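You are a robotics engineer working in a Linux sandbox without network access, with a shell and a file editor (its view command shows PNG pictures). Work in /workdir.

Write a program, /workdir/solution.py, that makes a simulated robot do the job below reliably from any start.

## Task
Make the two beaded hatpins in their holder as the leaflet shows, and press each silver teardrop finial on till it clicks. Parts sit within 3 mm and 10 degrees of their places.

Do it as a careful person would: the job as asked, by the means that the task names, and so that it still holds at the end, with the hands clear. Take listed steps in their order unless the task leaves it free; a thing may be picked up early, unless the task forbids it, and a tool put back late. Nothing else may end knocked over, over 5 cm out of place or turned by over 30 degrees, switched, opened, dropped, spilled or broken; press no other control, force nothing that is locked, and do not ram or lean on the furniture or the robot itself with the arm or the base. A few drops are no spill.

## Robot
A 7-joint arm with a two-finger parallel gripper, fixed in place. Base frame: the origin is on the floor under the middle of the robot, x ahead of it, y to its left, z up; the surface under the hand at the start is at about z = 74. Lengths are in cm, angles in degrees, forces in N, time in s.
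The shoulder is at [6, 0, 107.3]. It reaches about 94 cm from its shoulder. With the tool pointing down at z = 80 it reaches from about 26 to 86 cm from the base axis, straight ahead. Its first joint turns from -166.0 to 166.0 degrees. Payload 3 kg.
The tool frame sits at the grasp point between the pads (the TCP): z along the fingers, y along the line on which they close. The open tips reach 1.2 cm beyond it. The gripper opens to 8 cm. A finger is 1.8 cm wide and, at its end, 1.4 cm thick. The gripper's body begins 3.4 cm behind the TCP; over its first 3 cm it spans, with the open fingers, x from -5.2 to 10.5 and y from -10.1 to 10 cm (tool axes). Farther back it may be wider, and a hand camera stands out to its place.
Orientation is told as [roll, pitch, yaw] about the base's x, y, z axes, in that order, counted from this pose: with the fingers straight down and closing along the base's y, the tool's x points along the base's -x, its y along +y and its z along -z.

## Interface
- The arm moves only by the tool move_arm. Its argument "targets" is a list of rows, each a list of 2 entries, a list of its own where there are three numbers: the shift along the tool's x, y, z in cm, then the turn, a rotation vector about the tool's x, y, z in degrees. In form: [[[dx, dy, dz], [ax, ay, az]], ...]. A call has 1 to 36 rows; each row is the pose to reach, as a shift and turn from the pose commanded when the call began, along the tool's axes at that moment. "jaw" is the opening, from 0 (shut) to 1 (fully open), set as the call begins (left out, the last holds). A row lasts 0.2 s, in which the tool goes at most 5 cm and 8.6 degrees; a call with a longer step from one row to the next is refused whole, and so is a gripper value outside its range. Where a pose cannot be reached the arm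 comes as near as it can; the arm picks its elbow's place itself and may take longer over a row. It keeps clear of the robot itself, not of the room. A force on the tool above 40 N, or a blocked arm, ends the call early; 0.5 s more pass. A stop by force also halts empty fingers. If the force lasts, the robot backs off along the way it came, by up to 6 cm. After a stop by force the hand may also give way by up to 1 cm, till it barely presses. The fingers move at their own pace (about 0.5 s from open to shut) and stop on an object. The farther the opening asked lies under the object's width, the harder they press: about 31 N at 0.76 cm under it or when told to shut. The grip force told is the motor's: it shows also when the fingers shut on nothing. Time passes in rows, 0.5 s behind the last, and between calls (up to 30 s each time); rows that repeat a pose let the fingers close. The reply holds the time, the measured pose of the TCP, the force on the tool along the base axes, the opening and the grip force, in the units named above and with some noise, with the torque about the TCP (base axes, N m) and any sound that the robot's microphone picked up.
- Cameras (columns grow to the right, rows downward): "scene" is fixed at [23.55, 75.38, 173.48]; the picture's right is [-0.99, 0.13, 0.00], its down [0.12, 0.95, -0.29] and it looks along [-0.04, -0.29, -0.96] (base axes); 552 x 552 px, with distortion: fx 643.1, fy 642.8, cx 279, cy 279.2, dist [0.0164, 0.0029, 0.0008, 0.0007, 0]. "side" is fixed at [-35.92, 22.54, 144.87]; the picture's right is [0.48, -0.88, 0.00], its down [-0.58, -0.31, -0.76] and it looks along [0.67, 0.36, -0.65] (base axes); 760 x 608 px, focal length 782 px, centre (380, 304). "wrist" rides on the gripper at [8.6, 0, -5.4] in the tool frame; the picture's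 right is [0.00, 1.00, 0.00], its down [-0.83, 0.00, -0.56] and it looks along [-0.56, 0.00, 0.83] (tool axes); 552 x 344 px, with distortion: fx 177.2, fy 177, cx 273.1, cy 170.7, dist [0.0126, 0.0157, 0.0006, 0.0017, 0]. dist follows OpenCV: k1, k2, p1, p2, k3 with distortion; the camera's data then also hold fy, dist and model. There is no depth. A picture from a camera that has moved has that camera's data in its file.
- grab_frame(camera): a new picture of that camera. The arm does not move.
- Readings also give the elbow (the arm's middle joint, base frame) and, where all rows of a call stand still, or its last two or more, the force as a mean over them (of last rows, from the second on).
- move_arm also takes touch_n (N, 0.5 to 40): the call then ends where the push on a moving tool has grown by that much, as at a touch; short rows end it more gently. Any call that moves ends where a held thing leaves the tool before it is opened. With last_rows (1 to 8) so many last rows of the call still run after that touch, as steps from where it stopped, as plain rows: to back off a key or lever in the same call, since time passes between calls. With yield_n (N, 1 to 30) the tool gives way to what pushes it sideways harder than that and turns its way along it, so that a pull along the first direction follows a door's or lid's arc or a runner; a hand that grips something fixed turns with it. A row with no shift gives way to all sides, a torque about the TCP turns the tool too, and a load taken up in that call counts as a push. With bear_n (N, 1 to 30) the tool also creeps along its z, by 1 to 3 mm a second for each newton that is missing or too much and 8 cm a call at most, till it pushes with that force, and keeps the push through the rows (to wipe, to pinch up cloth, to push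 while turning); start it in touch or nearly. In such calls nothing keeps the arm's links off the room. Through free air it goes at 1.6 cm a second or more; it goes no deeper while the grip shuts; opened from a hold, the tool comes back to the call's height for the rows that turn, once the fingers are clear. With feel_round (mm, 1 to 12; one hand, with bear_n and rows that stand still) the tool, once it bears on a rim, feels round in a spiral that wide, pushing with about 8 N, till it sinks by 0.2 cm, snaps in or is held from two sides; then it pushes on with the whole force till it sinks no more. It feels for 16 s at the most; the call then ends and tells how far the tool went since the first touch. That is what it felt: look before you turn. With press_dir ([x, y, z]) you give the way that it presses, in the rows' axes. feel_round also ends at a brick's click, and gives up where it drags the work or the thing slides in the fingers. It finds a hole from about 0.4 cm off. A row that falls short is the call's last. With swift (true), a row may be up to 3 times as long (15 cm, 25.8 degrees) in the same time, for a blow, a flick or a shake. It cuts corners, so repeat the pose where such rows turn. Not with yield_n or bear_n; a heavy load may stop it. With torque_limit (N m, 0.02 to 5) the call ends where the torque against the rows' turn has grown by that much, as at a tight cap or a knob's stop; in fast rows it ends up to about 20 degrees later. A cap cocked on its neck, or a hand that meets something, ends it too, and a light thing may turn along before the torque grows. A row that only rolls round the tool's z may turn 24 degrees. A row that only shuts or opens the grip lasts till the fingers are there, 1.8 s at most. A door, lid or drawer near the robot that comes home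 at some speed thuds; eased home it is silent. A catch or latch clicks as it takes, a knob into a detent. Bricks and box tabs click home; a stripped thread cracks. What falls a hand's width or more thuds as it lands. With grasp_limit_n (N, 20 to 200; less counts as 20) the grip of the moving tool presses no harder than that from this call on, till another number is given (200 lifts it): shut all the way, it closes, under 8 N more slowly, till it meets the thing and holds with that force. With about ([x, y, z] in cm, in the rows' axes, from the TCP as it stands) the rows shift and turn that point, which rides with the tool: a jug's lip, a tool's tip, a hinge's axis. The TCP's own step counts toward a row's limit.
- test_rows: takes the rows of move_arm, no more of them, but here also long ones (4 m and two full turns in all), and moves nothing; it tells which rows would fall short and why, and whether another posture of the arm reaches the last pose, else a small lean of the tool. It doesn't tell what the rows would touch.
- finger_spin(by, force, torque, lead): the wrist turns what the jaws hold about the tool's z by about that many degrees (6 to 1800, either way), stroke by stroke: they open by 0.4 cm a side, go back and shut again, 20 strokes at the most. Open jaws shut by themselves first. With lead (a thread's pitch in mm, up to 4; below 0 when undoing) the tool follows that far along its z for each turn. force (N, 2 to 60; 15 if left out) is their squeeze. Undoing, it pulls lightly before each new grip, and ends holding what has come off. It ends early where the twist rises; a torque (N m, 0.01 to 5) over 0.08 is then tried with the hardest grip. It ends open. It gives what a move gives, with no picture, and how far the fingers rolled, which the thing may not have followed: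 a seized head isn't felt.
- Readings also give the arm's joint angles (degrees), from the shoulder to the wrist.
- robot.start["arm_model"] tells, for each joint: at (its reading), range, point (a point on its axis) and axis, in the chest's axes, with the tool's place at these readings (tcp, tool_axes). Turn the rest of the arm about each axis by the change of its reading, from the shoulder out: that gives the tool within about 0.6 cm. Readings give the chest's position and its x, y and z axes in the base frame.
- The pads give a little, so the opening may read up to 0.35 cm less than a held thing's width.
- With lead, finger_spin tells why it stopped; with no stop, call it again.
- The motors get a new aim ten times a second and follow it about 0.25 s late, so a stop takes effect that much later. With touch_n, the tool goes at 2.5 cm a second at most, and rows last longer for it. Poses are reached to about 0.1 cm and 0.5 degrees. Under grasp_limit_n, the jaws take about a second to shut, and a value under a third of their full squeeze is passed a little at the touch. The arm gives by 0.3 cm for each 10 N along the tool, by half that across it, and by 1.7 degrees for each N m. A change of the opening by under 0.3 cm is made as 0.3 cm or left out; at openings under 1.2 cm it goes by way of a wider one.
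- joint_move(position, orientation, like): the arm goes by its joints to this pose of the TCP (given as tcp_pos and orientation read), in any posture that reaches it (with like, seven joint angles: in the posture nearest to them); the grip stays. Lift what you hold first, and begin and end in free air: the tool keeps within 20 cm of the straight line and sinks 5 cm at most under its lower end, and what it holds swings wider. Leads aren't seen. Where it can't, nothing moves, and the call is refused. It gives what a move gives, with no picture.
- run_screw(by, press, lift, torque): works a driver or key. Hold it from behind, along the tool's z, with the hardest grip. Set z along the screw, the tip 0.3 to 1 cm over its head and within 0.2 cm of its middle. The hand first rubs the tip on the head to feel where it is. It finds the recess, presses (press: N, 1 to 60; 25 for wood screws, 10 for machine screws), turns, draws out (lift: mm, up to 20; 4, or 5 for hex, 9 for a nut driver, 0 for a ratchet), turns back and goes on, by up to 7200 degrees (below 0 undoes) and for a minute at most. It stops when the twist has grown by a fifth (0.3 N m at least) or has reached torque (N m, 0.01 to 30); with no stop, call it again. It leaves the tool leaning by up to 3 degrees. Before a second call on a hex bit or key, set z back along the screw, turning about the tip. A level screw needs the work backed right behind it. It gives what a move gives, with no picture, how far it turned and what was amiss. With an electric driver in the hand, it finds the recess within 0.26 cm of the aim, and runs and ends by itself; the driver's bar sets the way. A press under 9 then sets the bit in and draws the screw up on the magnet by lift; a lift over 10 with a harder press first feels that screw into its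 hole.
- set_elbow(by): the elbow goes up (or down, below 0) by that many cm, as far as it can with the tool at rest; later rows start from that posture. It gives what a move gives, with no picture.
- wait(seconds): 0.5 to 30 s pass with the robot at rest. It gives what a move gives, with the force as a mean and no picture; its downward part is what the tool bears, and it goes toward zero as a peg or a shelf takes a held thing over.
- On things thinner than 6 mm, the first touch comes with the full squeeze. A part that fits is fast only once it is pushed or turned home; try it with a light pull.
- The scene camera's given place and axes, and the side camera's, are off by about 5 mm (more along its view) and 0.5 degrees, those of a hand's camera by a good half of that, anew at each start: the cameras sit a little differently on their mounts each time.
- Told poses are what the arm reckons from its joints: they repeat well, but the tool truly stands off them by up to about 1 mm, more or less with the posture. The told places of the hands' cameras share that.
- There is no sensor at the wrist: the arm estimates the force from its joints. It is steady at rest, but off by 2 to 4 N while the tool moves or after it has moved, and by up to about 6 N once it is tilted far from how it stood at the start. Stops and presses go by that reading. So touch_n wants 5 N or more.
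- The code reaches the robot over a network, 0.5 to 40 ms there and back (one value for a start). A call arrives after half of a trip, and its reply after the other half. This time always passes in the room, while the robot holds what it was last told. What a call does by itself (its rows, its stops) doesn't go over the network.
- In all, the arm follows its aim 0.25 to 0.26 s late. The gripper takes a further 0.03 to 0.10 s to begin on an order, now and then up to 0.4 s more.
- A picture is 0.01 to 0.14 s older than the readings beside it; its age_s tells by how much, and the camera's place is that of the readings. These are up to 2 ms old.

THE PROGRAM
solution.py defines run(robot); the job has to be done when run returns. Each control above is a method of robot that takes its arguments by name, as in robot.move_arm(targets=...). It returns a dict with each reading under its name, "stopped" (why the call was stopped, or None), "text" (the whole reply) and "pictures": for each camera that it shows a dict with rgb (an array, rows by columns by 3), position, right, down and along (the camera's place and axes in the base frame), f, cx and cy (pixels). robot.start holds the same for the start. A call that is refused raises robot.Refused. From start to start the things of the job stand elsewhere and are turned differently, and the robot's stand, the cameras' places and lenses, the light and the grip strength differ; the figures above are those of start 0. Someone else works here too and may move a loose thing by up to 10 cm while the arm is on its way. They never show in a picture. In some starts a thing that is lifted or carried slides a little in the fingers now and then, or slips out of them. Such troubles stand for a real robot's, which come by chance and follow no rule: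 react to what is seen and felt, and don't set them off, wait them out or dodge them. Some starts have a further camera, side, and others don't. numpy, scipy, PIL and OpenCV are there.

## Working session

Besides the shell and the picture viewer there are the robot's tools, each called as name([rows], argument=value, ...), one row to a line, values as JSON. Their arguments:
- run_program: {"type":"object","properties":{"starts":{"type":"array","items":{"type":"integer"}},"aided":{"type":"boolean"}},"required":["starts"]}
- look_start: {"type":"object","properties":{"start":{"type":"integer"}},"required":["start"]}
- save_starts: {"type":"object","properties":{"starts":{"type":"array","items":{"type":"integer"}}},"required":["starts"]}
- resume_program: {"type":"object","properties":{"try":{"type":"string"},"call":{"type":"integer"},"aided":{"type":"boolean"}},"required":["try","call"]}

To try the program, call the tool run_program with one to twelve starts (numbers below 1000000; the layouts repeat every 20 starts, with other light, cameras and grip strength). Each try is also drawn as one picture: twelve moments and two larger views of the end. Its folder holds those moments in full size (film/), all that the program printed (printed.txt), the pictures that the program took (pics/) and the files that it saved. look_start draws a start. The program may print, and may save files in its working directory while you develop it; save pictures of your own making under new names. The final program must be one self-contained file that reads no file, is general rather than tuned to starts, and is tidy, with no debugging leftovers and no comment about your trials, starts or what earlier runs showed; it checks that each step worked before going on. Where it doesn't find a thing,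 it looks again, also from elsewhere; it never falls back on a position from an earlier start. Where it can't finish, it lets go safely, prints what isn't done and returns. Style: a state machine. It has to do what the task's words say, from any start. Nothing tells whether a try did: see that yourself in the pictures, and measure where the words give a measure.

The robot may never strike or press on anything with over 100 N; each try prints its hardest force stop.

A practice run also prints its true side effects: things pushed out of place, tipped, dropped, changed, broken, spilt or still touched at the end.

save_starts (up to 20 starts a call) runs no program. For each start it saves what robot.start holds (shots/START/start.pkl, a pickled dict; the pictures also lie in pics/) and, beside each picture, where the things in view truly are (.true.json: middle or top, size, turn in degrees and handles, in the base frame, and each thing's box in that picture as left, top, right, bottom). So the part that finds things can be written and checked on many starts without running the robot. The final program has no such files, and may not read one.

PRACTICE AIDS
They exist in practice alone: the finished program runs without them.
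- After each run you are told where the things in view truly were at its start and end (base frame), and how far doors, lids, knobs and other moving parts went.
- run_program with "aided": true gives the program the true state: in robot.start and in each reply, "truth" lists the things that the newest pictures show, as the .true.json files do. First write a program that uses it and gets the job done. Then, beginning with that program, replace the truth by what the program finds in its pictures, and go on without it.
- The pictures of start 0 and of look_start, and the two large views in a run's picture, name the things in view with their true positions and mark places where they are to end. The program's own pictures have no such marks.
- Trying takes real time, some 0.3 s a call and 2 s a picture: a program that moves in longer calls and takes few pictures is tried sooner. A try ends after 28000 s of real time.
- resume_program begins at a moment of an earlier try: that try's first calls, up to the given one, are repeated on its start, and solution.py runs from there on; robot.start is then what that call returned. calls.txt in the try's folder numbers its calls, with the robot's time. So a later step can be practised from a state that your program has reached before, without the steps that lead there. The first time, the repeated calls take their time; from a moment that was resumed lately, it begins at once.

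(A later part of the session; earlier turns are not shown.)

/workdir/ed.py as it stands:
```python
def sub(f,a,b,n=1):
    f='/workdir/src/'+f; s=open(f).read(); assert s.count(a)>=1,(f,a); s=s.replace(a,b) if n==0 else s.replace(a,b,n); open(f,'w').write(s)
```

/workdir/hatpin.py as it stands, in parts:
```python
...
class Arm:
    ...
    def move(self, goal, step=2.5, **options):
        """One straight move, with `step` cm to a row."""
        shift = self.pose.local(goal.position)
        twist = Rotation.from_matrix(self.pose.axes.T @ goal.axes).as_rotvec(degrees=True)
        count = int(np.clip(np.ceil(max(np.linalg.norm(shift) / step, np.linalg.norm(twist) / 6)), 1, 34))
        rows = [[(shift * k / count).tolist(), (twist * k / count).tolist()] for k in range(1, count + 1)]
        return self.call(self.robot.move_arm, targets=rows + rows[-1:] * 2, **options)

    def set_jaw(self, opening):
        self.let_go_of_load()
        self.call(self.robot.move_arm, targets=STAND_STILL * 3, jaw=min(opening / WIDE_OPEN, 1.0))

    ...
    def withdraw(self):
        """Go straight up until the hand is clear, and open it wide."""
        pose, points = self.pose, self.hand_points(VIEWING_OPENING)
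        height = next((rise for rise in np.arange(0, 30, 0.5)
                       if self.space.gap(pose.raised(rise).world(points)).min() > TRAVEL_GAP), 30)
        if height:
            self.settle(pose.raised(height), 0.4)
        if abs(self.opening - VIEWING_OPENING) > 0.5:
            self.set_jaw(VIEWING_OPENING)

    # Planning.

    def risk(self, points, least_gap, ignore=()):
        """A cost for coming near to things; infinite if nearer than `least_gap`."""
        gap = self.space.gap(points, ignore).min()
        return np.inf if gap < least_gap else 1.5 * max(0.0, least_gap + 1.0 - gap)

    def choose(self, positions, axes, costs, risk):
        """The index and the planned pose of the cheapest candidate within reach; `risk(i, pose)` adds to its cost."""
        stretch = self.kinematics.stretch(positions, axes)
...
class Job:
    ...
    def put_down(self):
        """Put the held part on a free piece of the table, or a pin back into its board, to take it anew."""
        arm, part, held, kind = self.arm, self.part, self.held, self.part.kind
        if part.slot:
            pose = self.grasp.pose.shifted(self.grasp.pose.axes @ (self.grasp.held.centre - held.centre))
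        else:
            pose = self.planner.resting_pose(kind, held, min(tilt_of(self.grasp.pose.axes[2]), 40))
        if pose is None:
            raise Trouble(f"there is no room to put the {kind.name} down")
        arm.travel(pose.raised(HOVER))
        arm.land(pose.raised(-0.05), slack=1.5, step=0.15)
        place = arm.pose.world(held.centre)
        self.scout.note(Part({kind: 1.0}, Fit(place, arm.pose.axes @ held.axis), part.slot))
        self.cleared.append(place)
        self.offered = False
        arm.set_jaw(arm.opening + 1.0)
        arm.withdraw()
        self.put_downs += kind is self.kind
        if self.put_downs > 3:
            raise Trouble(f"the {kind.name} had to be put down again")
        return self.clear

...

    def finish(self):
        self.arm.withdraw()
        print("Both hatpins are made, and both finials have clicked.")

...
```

run_program(starts=[110,111,112,113,114,115,116,117,118,119])

```text
start 110: the program ran to its end; ended at 918 s after 572 calls; force stops 0; side effects: none; picture: runs/035_start110/film.png
truly, at the start (base frame, cm): hatpin middle [37.9, 60.6, 80.8], turned 93.0 degrees; fluted bead middle [22.1, 44.1, 74.4], turned 167.0 degrees; faceted bead middle [23.0, 51.0, 75.0], turned 169.0 degrees; glass pearl middle [9.4, 70.6, 74.8], turned -25.0 degrees; barrel bead middle [11.0, 59.7, 75.6], turned -145.0 degrees; hatpin middle [43.5, 60.9, 80.8], turned 93.0 degrees; barrel bead middle [-2.2, 79.8, 74.8], turned 62.0 degrees; fluted bead middle [1.5, 72.9, 74.4], turned -52.0 degrees; faceted bead middle [29.9, 55.4, 75.0], turned 34.0 degrees; glass pearl middle [29.7, 46.7, 74.7], turned -26.0 degrees; teardrop finial middle [37.3, 71.2, 74.6], turned 13.0 degrees; teardrop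 finial middle [31.2, 51.0, 74.6], turned 0.0 degrees; hatpin holder middle [24.5, 63.5, 76.8], turned 0.0 degrees; pin board middle [41.0, 57.3, 75.8], turned 3.0 degrees; bead board middle [4.1, 60.8, 74.6], turned -1.0 degrees; spare green bead middle [-0.9, 60.4, 75.8], turned 89.0 degrees
truly, at the end (base frame, cm): hatpin middle [20.9, 63.5, 81.4], turned 143.0 degrees; fluted bead middle [28.1, 63.5, 82.5], turned -178.0 degrees; faceted bead middle [20.8, 63.5, 82.4], turned -170.0 degrees; glass pearl middle [28.0, 63.5, 85.7], turned 127.0 degrees; barrel bead middle [20.9, 63.5, 85.6], turned 156.0 degrees; hatpin middle [28.1, 63.5, 81.4], turned 100.0 degrees; barrel bead middle [28.1, 63.6, 81.3], turned 111.0 degrees; fluted bead middle [20.8, 63.4, 80.9], turned -59.0 degrees; faceted bead middle [28.0, 63.5, 84.0], turned 45.0 degrees; glass pearl middle [20.8, 63.5, 84.1], turned 3.0 degrees; teardrop finial middle [28.1, 63.5, 87.4], turned -33.0 degrees; teardrop finial middle [20.9, 63.5, 87.4], turned -65.0 degrees; hatpin holder middle [24.5, 63.5, 76.8], turned 0.0 degrees; pin board middle [40.9, 57.4, 75.8], turned 3.0 degrees; hatpin leaflet middle [24.5, 86.1, 87.3], turned 0.0 degrees; bead board middle [4.1, 60.8, 74.6], turned -1.0 degrees
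Both hatpins are made, and both finials have clicked.

start 111: the program ran to its end; ended at 933 s after 588 calls; force stops 0; side effects: none; picture: runs/035_start111/film.png
truly, at the start (base frame, cm): hatpin middle [42.9, 69.7, 80.8], turned 92.0 degrees; fluted bead middle [17.5, 64.0, 74.7], turned -98.0 degrees; faceted bead middle [7.2, 49.4, 75.0], turned 179.0 degrees; glass pearl middle [27.6, 60.5, 74.7], turned 20.0 degrees; barrel bead middle [13.2, 50.7, 74.8], turned 6.0 degrees; hatpin middle [48.4, 69.9, 80.8], turned 92.0 degrees; barrel bead middle [35.4, 49.8, 74.8], turned 20.0 degrees; fluted bead middle [25.9, 49.4, 74.4], turned 9.0 degrees; faceted bead middle [35.1, 57.4, 75.0], turned 106.0 degrees; glass pearl middle [26.6, 76.0, 74.7], turned 82.0 degrees; teardrop finial middle [56.4, 62.1, 74.6], turned 164.0 degrees; teardrop finial middle [40.8, 57.1, 74.5], turned -110.0 degrees
truly, at the end (base frame, cm): hatpin middle [25.9, 68.5, 81.4], turned 128.0 degrees; fluted bead middle [33.1, 68.5, 82.5], turned -7.0 degrees; faceted bead middle [25.9, 68.4, 82.4], turned 176.0 degrees; glass pearl middle [33.1, 68.5, 85.7], turned 21.0 degrees; barrel bead middle [25.9, 68.4, 85.6], turned 17.0 degrees; hatpin middle [33.1, 68.5, 81.4], turned 146.0 degrees; barrel bead middle [33.1, 68.5, 81.3], turned 64.0 degrees; fluted bead middle [25.9, 68.5, 80.9], turned 29.0 degrees; faceted bead middle [33.1, 68.5, 84.0], turned 136.0 degrees; glass pearl middle [25.9, 68.4, 84.1], turned 80.0 degrees; teardrop finial middle [33.1, 68.5, 87.4], turned -90.0 degrees; teardrop finial middle [25.9, 68.5, 87.4], turned 14.0 degrees; hatpin holder middle [29.5, 68.5, 76.8], turned 0.0 degrees; pin board middle [45.8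, 66.4, 75.8], turned 2.0 degrees; hatpin leaflet middle [31.0, 89.3, 87.3], turned 3.0 degrees; bead board middle [9.6, 67.7, 74.6], turned -3.0 degrees
Both hatpins are made, and both finials have clicked.

start 112: the program ran to its end; ended at 905 s after 578 calls; force stops 0; side effects: none; picture: runs/035_start112/film.png
truly, at the start (base frame, cm): hatpin middle [39.3, 62.3, 80.8], turned 97.0 degrees; fluted bead middle [7.0, 70.1, 75.2], turned 124.0 degrees; faceted bead middle [-1.0, 74.8, 75.0], turned -96.0 degrees; glass pearl middle [14.0, 44.0, 74.7], turned 66.0 degrees; barrel bead middle [19.7, 42.9, 74.8], turned 79.0 degrees; hatpin middle [44.9, 63.0, 80.8], turned 97.0 degrees; barrel bead middle [13.9, 53.8, 74.8], turned -105.0 degrees; fluted bead middle [-4.1, 48.9, 74.4], turned 62.0 degrees; faceted bead middle [18.5, 46.5, 75.0], turned 92.0 degrees; glass pearl middle [28.2, 54.7, 74.7], turned 179.0 degrees; teardrop finial middle [30.6, 69.7, 74.6], turned -38.0 degrees; teardrop finial middle [17.6, 51.7, 74.6], turned -176.0 degrees
truly, at the end (base frame, cm): hatpin middle [20.9, 63.5, 81.4], turned 127.0 degrees; fluted bead middle [20.9, 63.4, 80.9], turned 128.0 degrees; faceted bead middle [20.9, 63.4, 82.4], turned -109.0 degrees; glass pearl middle [20.9, 63.5, 84.1], turned 76.0 degrees; barrel bead middle [20.9, 63.5, 85.6], turned 89.0 degrees; hatpin middle [28.1, 63.5, 81.4], turned 97.0 degrees; barrel bead middle [28.1, 63.4, 81.3], turned -21.0 degrees; fluted bead middle [28.1, 63.4, 82.5], turned 5.0 degrees; faceted bead middle [28.1, 63.5, 84.0], turned 113.0 degrees; glass pearl middle [28.1, 63.5, 85.7], turned 179.0 degrees; teardrop finial middle [20.9, 63.5, 87.4], turned -65.0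 degrees; teardrop finial middle [28.1, 63.5, 87.4], turned -50.0 degrees; hatpin holder middle [24.5, 63.5, 76.8], turned 0.0 degrees; pin board middle [42.6, 59.2, 75.8], turned 7.0 degrees; hatpin leaflet middle [33.7, 83.1, 87.3], turned -3.0 degrees; bead board middle [4.5, 62.0, 74.6], turned 0.0 degrees
Both hatpins are made, and both finials have clicked.

start 113: the program ran to its end; ended at 924 s after 597 calls; force stops 0; side effects: none; picture: runs/035_start113/film.png
truly, at the start (base frame, cm): hatpin middle [39.1, 50.6, 80.8], turned 107.0 degrees; fluted bead middle [26.7, 49.3, 74.4], turned 14.0 degrees; faceted bead middle [37.2, 63.2, 75.0], turned -50.0 degrees; glass pearl middle [2.1, 49.7, 75.5], turned 64.0 degrees; barrel bead middle [15.9, 65.8, 74.8], turned 164.0 degrees; hatpin middle [44.5, 52.3, 80.8], turned 107.0 degrees; barrel bead middle [17.1, 37.9, 74.8], turned -58.0 degrees; fluted bead middle [15.3, 51.2, 74.4], turned 173.0 degrees; faceted bead middle [-0.6, 68.9, 75.0], turned 56.0 degrees; glass pearl middle [18.6, 46.1, 74.7], turned -60.0 degrees; teardrop finial middle [30.0, 40.8, 74.6], turned 113.0 degrees; teardrop finial middle [51.6, 69.4, 74.6], turned -119.0 degrees; hatpin holder middle [24.5, 58.5, 76.8], turned 0.0 degrees; bead board middle [4.5, 57.0, 74.6], turned 0.0 degrees; spare green bead middle [-0.5, 56.5, 75.8], turned 90.0 degrees; hatpin leaflet middle [20.1, 82.2, 87.3], turned 0.0 degrees
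truly, at the end (base frame, cm): hatpin middle [20.9, 58.5, 81.4], turned 125.0 degrees; fluted bead middle [20.9, 58.5, 80.9], turned 38.0 degrees; faceted bead middle [20.8, 58.5, 82.4], turned -25.0 degrees; glass pearl middle [20.8, 58.5, 84.1], turned -9.0 degrees; barrel bead middle [20.8, 58.5, 85.6], turned 161.0 degrees; hatpin middle [28.1, 58.5, 81.4], turned 128.0 degrees; barrel bead middle [28.0, 58.5, 81.3], turned -53.0 degrees; fluted bead middle [28.1, 58.5, 82.5], turned 171.0 degrees; faceted bead middle [28.1, 58.5, 84.0], turned 56.0 degrees; glass pearl middle [28.1, 58.5, 85.7], turned -71.0 degrees; teardrop finial middle [28.1, 58.5, 87.4], turned -60.0 degrees; teardrop finial middle [20.9, 58.5, 87.4], turned -80.0 degrees; hatpin holder middle [24.5, 58.5, 76.8], turned 0.0 degrees; pin board middle [42.9, 48.2, 75.8], turned 17.0 degrees; hatpin leaflet middle [20.1, 82.2, 87.3], turned 0.0 degrees; bead board middle [4.5, 57.0, 74.6], turned 0.0 degrees
Trouble: the glass pearl has gone from its place.
Both hatpins are made, and both finials have clicked.

start 114: the program ran to its end; ended at 1032 s after 634 calls; force stops 0; side effects: none; picture: runs/035_start114/film.png
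truly, at the start (base frame, cm): hatpin middle [35.1, 55.8, 80.8], turned 76.0 degrees; fluted bead middle [10.6, 40.7, 74.4], turned 171.0 degrees; faceted bead middle [0.0, 56.0, 75.8], turned 79.0 degrees; glass pearl middle [17.6, 40.9, 74.7], turned -63.0 degrees; barrel bead middle [6.2, 41.0, 74.8], turned 38.0 degrees; hatpin middle [40.6, 54.5, 80.8], turned 76.0 degrees; barrel bead middle [22.1, 41.9, 74.8], turned -23.0 degrees; fluted bead middle [7.1, 61.9, 74.4], turned -52.0 degrees; faceted bead middle [9.9, 46.2, 75.0], turned -21.0 degrees; glass pearl middle [26.1, 51.8, 74.7], turned 6.0 degrees; teardrop finial middle [36.0, 61.2, 74.6], turned 116.0 degrees; teardrop finial middle [16.5, 61.2, 74.6], turned -32.0 degrees; pin board middle [37.1, 51.8, 75.8], turned -14.0 degrees; hatpin holder middle [14.5, 53.5, 76.8], turned 0.0 degrees
truly, at the end (base frame, cm): hatpin middle [10.9, 53.5, 81.4], turned 118.0 degrees; fluted bead middle [18.1, 53.5, 82.5], turned -172.0 degrees; faceted bead middle [10.9, 53.4, 82.4], turned 46.0 degrees; glass pearl middle [18.1, 53.6, 85.7], turned -43.0 degrees; barrel bead middle [10.9, 53.5, 85.6], turned 38.0 degrees; hatpin middle [18.1, 53.5, 81.4], turned 70.0 degrees; barrel bead middle [18.1, 53.5, 81.3], turned -8.0 degrees; fluted bead middle [10.9, 53.5, 80.9], turned -46.0 degrees; faceted bead middle [18.2, 53.5, 84.0], turned -10.0 degrees; glass pearl middle [10.9, 53.5, 84.1], turned 74.0 degrees; teardrop finial middle [18.1, 53.5, 87.4], turned 142.0 degrees; teardrop finial middle [10.9, 53.5, 87.4], turned -53.0 degrees; hatpin holder middle [14.5, 53.5, 76.8], turned 0.0 degrees; pin board middle [37.1, 51.8, 75.8], turned -13.0 degrees; hatpin leaflet middle [16.3, 76.8, 87.3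], turned 1.0 degrees; bead board middle [-5.5, 52.0, 74.6], turned 0.0 degrees
Trouble: the silver finial does not go into its place.
Both hatpins are made, and both finials have clicked.

start 115: the program ran to its end; ended at 906 s after 557 calls; force stops 0; side effects: none; picture: runs/035_start115/film.png
truly, at the start (base frame, cm): hatpin middle [70.4, 26.0, 80.8], turned 48.0 degrees; fluted bead middle [36.4, 35.3, 74.4], turned 60.0 degrees; faceted bead middle [33.0, 44.5, 75.8], turned 23.0 degrees; glass pearl middle [43.7, 61.8, 74.7], turned 139.0 degrees; barrel bead middle [39.7, 60.8, 74.8], turned 142.0 degrees; hatpin middle [74.6, 22.2, 80.8], turned 48.0 degrees; barrel bead middle [41.3, 24.7, 74.8], turned -110.0 degrees; fluted bead middle [44.8, 65.9, 74.4], turned -76.0 degrees; faceted bead middle [42.6, 56.4, 75.8], turned -87.0 degrees; glass pearl middle [54.2, 48.7, 74.7], turned 145.0 degrees; teardrop finial middle [52.6, 19.9, 74.6], turned 37.0 degrees; teardrop finial middle [46.8, 28.4, 74.6], turned -64.0 degrees
truly, at the end (base frame, cm): hatpin middle [52.6, 37.2, 81.4], turned 82.0 degrees; fluted bead middle [52.7, 37.2, 80.9], turned 63.0 degrees; faceted bead middle [52.6, 37.2, 82.4], turned -42.0 degrees; glass pearl middle [52.6, 37.2, 84.1], turned 163.0 degrees; barrel bead middle [52.6, 37.2, 85.6], turned 58.0 degrees; hatpin middle [57.7, 32.1, 81.4], turned 51.0 degrees; barrel bead middle [57.7, 32.1, 81.3], turned -96.0 degrees; fluted bead middle [57.7, 32.1, 82.5], turned -55.0 degrees; faceted bead middle [57.7, 32.1, 84.0], turned -102.0 degrees; glass pearl middle [57.7, 32.0, 85.7], turned 140.0 degrees; teardrop finial middle [57.7, 32.1, 87.4], turned -95.0 degrees; teardrop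 finial middle [52.6, 37.2, 87.4], turned -99.0 degrees; hatpin holder middle [55.2, 34.6, 76.8], turned -45.0 degrees; pin board middle [70.3, 21.5, 75.8], turned -42.0 degrees; hatpin leaflet middle [72.1, 49.5, 87.3], turned -42.0 degrees; bead board middle [40.0, 47.7, 74.6], turned -45.0 degrees
Both hatpins are made, and both finials have clicked.

start 116: the program ran to its end; ended at 922 s after 581 calls; force stops 0; side effects: none; picture: runs/035_start116/film.png
truly, at the start (base frame, cm): hatpin middle [33.2, 70.3, 80.8], turned 103.0 degrees; fluted bead middle [19.4, 60.6, 74.4], turned -92.0 degrees; faceted bead middle [21.6, 50.1, 75.0], turned 139.0 degrees; glass pearl middle [17.6, 76.5, 74.7], turned -33.0 degrees; barrel bead middle [17.6, 55.0, 74.8], turned -179.0 degrees; hatpin middle [38.7, 71.5, 80.8], turned 103.0 degrees; barrel bead middle [23.4, 56.3, 74.8], turned -35.0 degrees; fluted bead middle [8.4, 50.2, 74.4], turned -2.0 degrees; faceted bead middle [-3.6, 70.8, 75.8], turned 10.0 degrees; glass pearl middle [5.9, 55.2, 74.7], turned -82.0 degrees; teardrop finial middle [32.3, 78.9, 74.6], turned -101.0 degrees; teardrop finial middle [17.2, 51.7, 74.6], turned 96.0 degrees; hatpin holder middle [19.5, 68.5, 76.8], turned 0.0 degrees; pin board middle [36.8, 67.6, 75.8], turned 13.0 degrees; bead board middle [-2.0, 67.0, 74.6], turned 5.0 degrees; spare green bead middle [-6.9, 66.1, 75.8], turned 95.0 degrees
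truly, at the end (base frame, cm): hatpin middle [15.9, 68.5, 81.4], turned 132.0 degrees; fluted bead middle [15.9, 68.5, 80.9], turned -100.0 degrees; faceted bead middle [15.9, 68.5, 82.4], turned 160.0 degrees; glass pearl middle [15.9, 68.4, 84.1], turned -60.0 degrees; barrel bead middle [15.9, 68.5, 85.6], turned -169.0 degrees; hatpin middle [23.1, 68.5, 81.4], turned 158.0 degrees; barrel bead middle [23.1, 68.5, 81.3], turned -17.0 degrees; fluted bead middle [23.1, 68.5, 82.5], turned -4.0 degrees; faceted bead middle [23.2, 68.5, 84.0], turned 40.0 degrees; glass pearl middle [23.1, 68.4, 85.7], turned -81.0 degrees; teardrop finial middle [15.9, 68.5, 87.4], turned 115.0 degrees; teardrop finial middle [23.1, 68.5, 87.4], turned -79.0 degrees; hatpin holder middle [19.5, 68.5, 76.8], turned 0.0 degrees; pin board middle [36.7, 67.6, 75.8], turned 13.0 degrees; hatpin leaflet middle [19.5, 91.1, 87.3], turned 0.0 degrees; bead board middle [-2.0, 67.0, 74.6], turned 5.0 degrees
Both hatpins are made, and both finials have clicked.

start 117: the program ran to its end; ended at 929 s after 585 calls; force stops 0; side effects: none; picture: runs/035_start117/film.png
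truly, at the start (base frame, cm): hatpin middle [45.9, 58.3, 80.8], turned 75.0 degrees; fluted bead middle [-5.6, 59.5, 74.4], turned -165.0 degrees; faceted bead middle [17.8, 66.3, 75.0], turned 97.0 degrees; glass pearl middle [6.5, 45.2, 74.7], turned -1.0 degrees; barrel bead middle [8.5, 38.3, 74.8], turned -12.0 degrees; hatpin middle [51.4, 56.9, 80.8], turned 75.0 degrees; barrel bead middle [26.3, 40.8, 74.8], turned 175.0 degrees; fluted bead middle [-0.4, 40.1, 74.4], turned -158.0 degrees; faceted bead middle [43.1, 66.8, 75.0], turned 123.0 degrees; glass pearl middle [28.8, 48.4, 74.7], turned 174.0 degrees; teardrop finial middle [29.4, 66.5, 74.6], turned -73.0 degrees; teardrop finial middle [22.9, 66.4, 74.6], turned 147.0 degrees; spare green bead middle [-0.5, 56.5, 75.8], turned 90.0 degrees; acorn nut middle [-8.7, 50.2, 75.7], turned 90.0 degrees; acorn nut middle [-8.7, 44.0, 75.7], turned 90.0 degrees; bead board middle [4.5, 57.0, 74.6], turned 0.0 degrees
truly, at the end (base frame, cm): hatpin middle [20.9, 58.5, 81.4], turned 126.0 degrees; fluted bead middle [20.9, 58.5, 80.9], turned 115.0 degrees; faceted bead middle [20.9, 58.5, 82.4], turned 106.0 degrees; glass pearl middle [20.9, 58.5, 84.1], turned 0.0 degrees; barrel bead middle [20.9, 58.4, 85.6], turned -13.0 degrees; hatpin middle [28.1, 58.5, 81.4], turned 95.0 degrees; barrel bead middle [28.1, 58.5, 81.3], turned -158.0 degrees; fluted bead middle [28.1, 58.6, 82.5], turned -172.0 degrees; faceted bead middle [28.1, 58.6, 84.0], turned 144.0 degrees; glass pearl middle [28.1, 58.5, 85.7], turned -165.0 degrees; teardrop finial middle [28.1, 58.5, 87.4], turned -67.0 degrees; teardrop finial middle [20.9, 58.5, 87.4], turned -83.0 degrees; hatpin holder middle [24.5, 58.5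, 76.8], turned 0.0 degrees; hatpin leaflet middle [24.5, 81.1, 87.3], turned 0.0 degrees; pin board middle [47.7, 54.2, 75.8], turned -14.0 degrees; bead board middle [4.5, 57.0, 74.6], turned 0.0 degrees
Both hatpins are made, and both finials have clicked.

start 118: the program ran to its end; ended at 988 s after 619 calls; force stops 0; side effects: none; picture: runs/035_start118/film.png
truly, at the start (base frame, cm): hatpin middle [70.5, 20.4, 80.8], turned 68.0 degrees; fluted bead middle [35.2, 36.2, 74.4], turned 172.0 degrees; faceted bead middle [53.5, 53.1, 75.8], turned 150.0 degrees; glass pearl middle [65.7, 41.9, 74.7], turned 84.0 degrees; barrel bead middle [44.3, 34.5, 74.8], turned 17.0 degrees; hatpin middle [75.7, 18.2, 80.8], turned 68.0 degrees; barrel bead middle [42.5, 55.5, 74.8], turned 140.0 degrees; fluted bead middle [70.5, 38.6, 74.4], turned -79.0 degrees; faceted bead middle [36.6, 40.7, 75.0], turned -86.0 degrees; glass pearl middle [54.1, 29.8, 74.7], turned -67.0 degrees; teardrop finial middle [78.4, 28.2, 74.6], turned -19.0 degrees; teardrop finial middle [73.9, 32.1, 74.6], turned 44.0 degrees; acorn nut middle [28.5, 47.9, 75.7], turned 45.0 degrees; acorn nut middle [28.2, 52.6, 75.7], turned 45.0 degrees; acorn nut middle [32.9, 52.2, 75.7], turned 45.0 degrees; acorn nut middle [32.5, 57.0, 75.7], turned 45.0 degrees
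truly, at the end (base frame, cm): hatpin middle [59.7, 37.2, 81.4], turned 81.0 degrees; fluted bead middle [64.7, 32.1, 82.5], turned 167.0 degrees; faceted bead middle [59.6, 37.2, 82.4], turned 146.0 degrees; glass pearl middle [59.6, 37.2, 84.1], turned 98.0 degrees; barrel bead middle [59.7, 37.2, 85.6], turned 22.0 degrees; hatpin middle [64.8, 32.1, 81.4], turned 78.0 degrees; barrel bead middle [64.7, 32.1, 81.3], turned -130.0 degrees; fluted bead middle [59.7, 37.1, 80.9], turned -69.0 degrees; faceted bead middle [64.7, 32.1, 84.0], turned -88.0 degrees; glass pearl middle [64.8, 32.1, 85.7], turned -51.0 degrees; teardrop finial middle [64.8, 32.1, 87.4], turned -112.0 degrees; teardrop finial middle [59.7, 37.2, 87.4], turned -99.0 degrees; hatpin holder middle [62.2, 34.6, 76.8], turned -45.0 degrees; pin board middle [71.9, 16.1, 75.8], turned -22.0 degrees; hatpin leaflet middle [78.5, 49.4, 87.3], turned -45.0 degrees; bead board middle [47.0, 47.7, 74.6], turned -45.0 degrees
Both hatpins are made, and both finials have clicked.

start 119: the program ran to its end; ended at 854 s after 529 calls; force stops 0; side effects: none; picture: runs/035_start119/film.png
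truly, at the start (base frame, cm): hatpin middle [71.4, 16.4, 80.8], turned 42.0 degrees; fluted bead middle [47.0, 25.2, 74.4], turned 58.0 degrees; faceted bead middle [67.0, 23.7, 75.0], turned 72.0 degrees; glass pearl middle [28.0, 25.6, 74.7], turned -26.0 degrees; barrel bead middle [38.5, 28.5, 74.8], turned 9.0 degrees; hatpin middle [75.2, 12.3, 80.8], turned 42.0 degrees; barrel bead middle [53.9, 39.3, 74.8], turned -170.0 degrees; fluted bead middle [58.2, 38.5, 74.4], turned 61.0 degrees; faceted bead middle [35.8, 51.2, 75.0], turned 139.0 degrees; glass pearl middle [39.8, 48.7, 75.5], turned -164.0 degrees; teardrop finial middle [44.0, 28.7, 74.6], turned 53.0 degrees; teardrop finial middle [40.5, 25.3, 74.6], turned 125.0 degrees; spare green bead middle [36.1, 43.8, 75.8], turned 45.0 degrees; bead board middle [40.0, 40.7, 74.6], turned -45.0 degrees; acorn nut middle [25.8, 45.2, 75.7], turned 45.0 degrees; bluebell charm middle [31.3, 53.2, 75.4], turned -45.0 degrees
truly, at the end (base frame, cm): hatpin middle [52.6, 30.1, 81.4], turned 96.0 degrees; fluted bead middle [52.5, 30.2, 80.9], turned 70.0 degrees; faceted bead middle [52.6, 30.1, 82.4], turned 75.0 degrees; glass pearl middle [52.6, 30.1, 84.1], turned -30.0 degrees; barrel bead middle [52.6, 30.0, 85.6], turned 6.0 degrees; hatpin middle [57.7, 25.0, 81.4], turned 52.0 degrees; barrel bead middle [57.7, 25.0, 81.3], turned -168.0 degrees; fluted bead middle [57.7, 25.1, 82.5], turned 70.0 degrees; faceted bead middle [57.8, 25.0, 84.0], turned -133.0 degrees; glass pearl middle [57.7, 25.1, 85.7], turned 141.0 degrees; teardrop finial middle [52.6, 30.1, 87.4], turned -129.0 degrees; teardrop finial middle [57.7, 25.0, 87.4], turned -123.0 degrees; hatpin holder middle [55.2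, 27.6, 76.8], turned -45.0 degrees; pin board middle [70.8, 12.0, 75.8], turned -47.0 degrees; hatpin leaflet middle [71.1, 43.5, 87.3], turned -45.0 degrees; bead board middle [40.0, 40.7, 74.6], turned -45.0 degrees
Both hatpins are made, and both finials have clicked.
```

View /workdir/runs/035_start114/film.png

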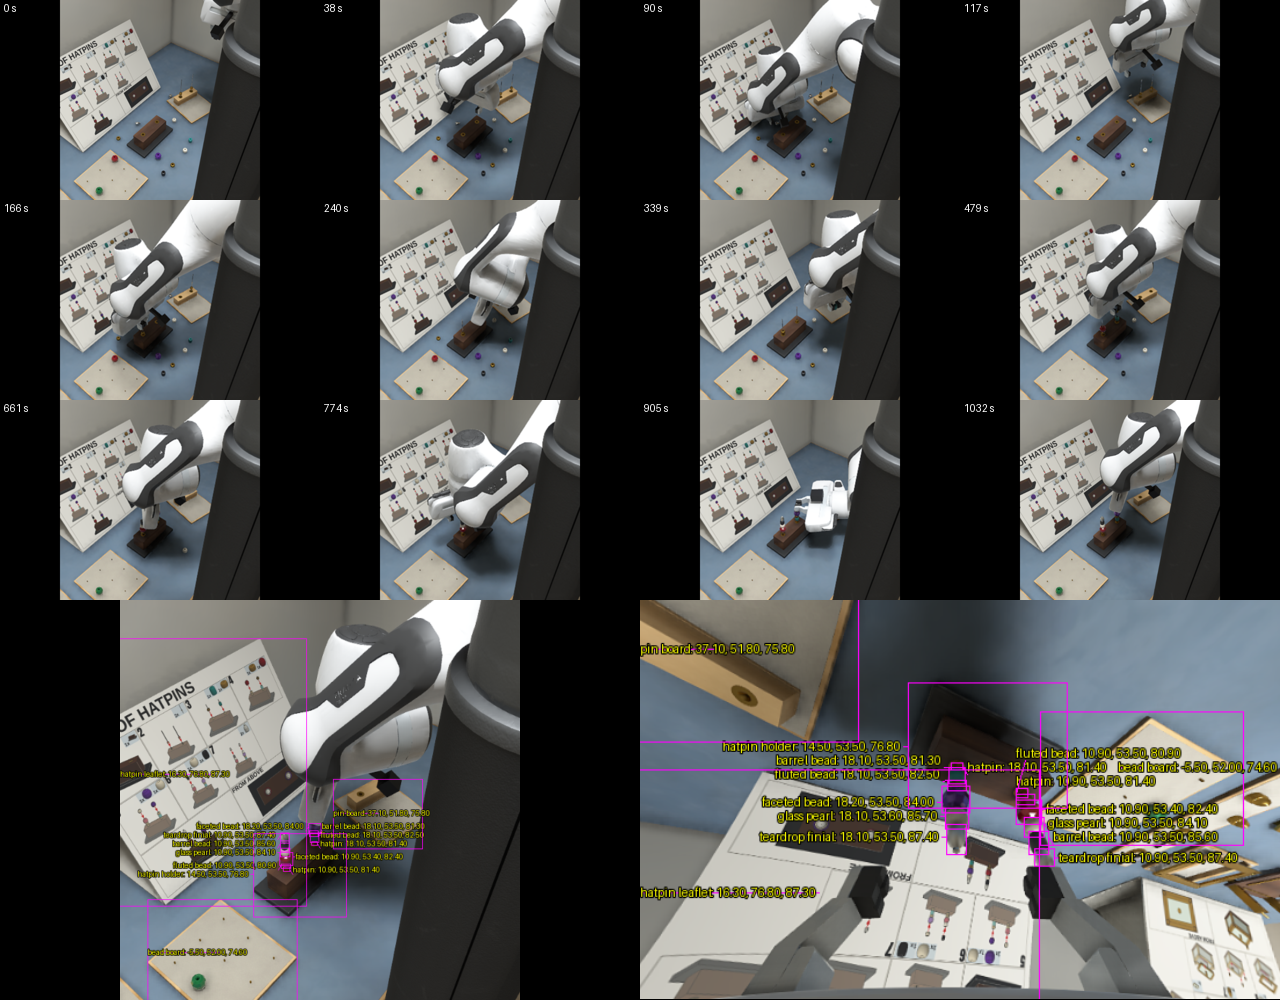

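```bash
cd /workdir && cp hatpin.py hatpin_v7.py && python3 - <<'E'
from ed import sub
sub('e_arm.py','''    # Planning.
''','''    def stand_back(self):
        """Leave the hand open and well above the work."""
        self.withdraw()
        rungs = self.rungs(self.pose)[:10]
        if rungs:
            self.move(rungs[-1])

    # Planning.
''')
sub('y_job.py','''    def finish(self):
        self.arm.withdraw()
''','''    def finish(self):
        self.arm.stand_back()
''')
sub('y_job.py','''                arm.set_jaw(arm.opening + 1.0)
            arm.withdraw()
        left''','''                arm.set_jaw(arm.opening + 1.0)
            arm.stand_back()
        left''')
E
./build.sh; cp hatpin.py solution.py; python3 -c "import solution; print(solution.run)"; diff hatpin_v7.py solution.py; md5sum solution.py
```

```text
<function run at 0x7f58ff838cc0>
765a766,772
>     def stand_back(self):
>         """Leave the hand open and well above the work."""
>         self.withdraw()
>         rungs = self.rungs(self.pose)[:10]
>         if rungs:
>             self.move(rungs[-1])
> 
2130c2137
<         self.arm.withdraw()
---
>         self.arm.stand_back()
2143c2150
<             arm.withdraw()
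---
>             arm.stand_back()
b5080eac9c4547259bc3fa8ec3322863  solution.py
```

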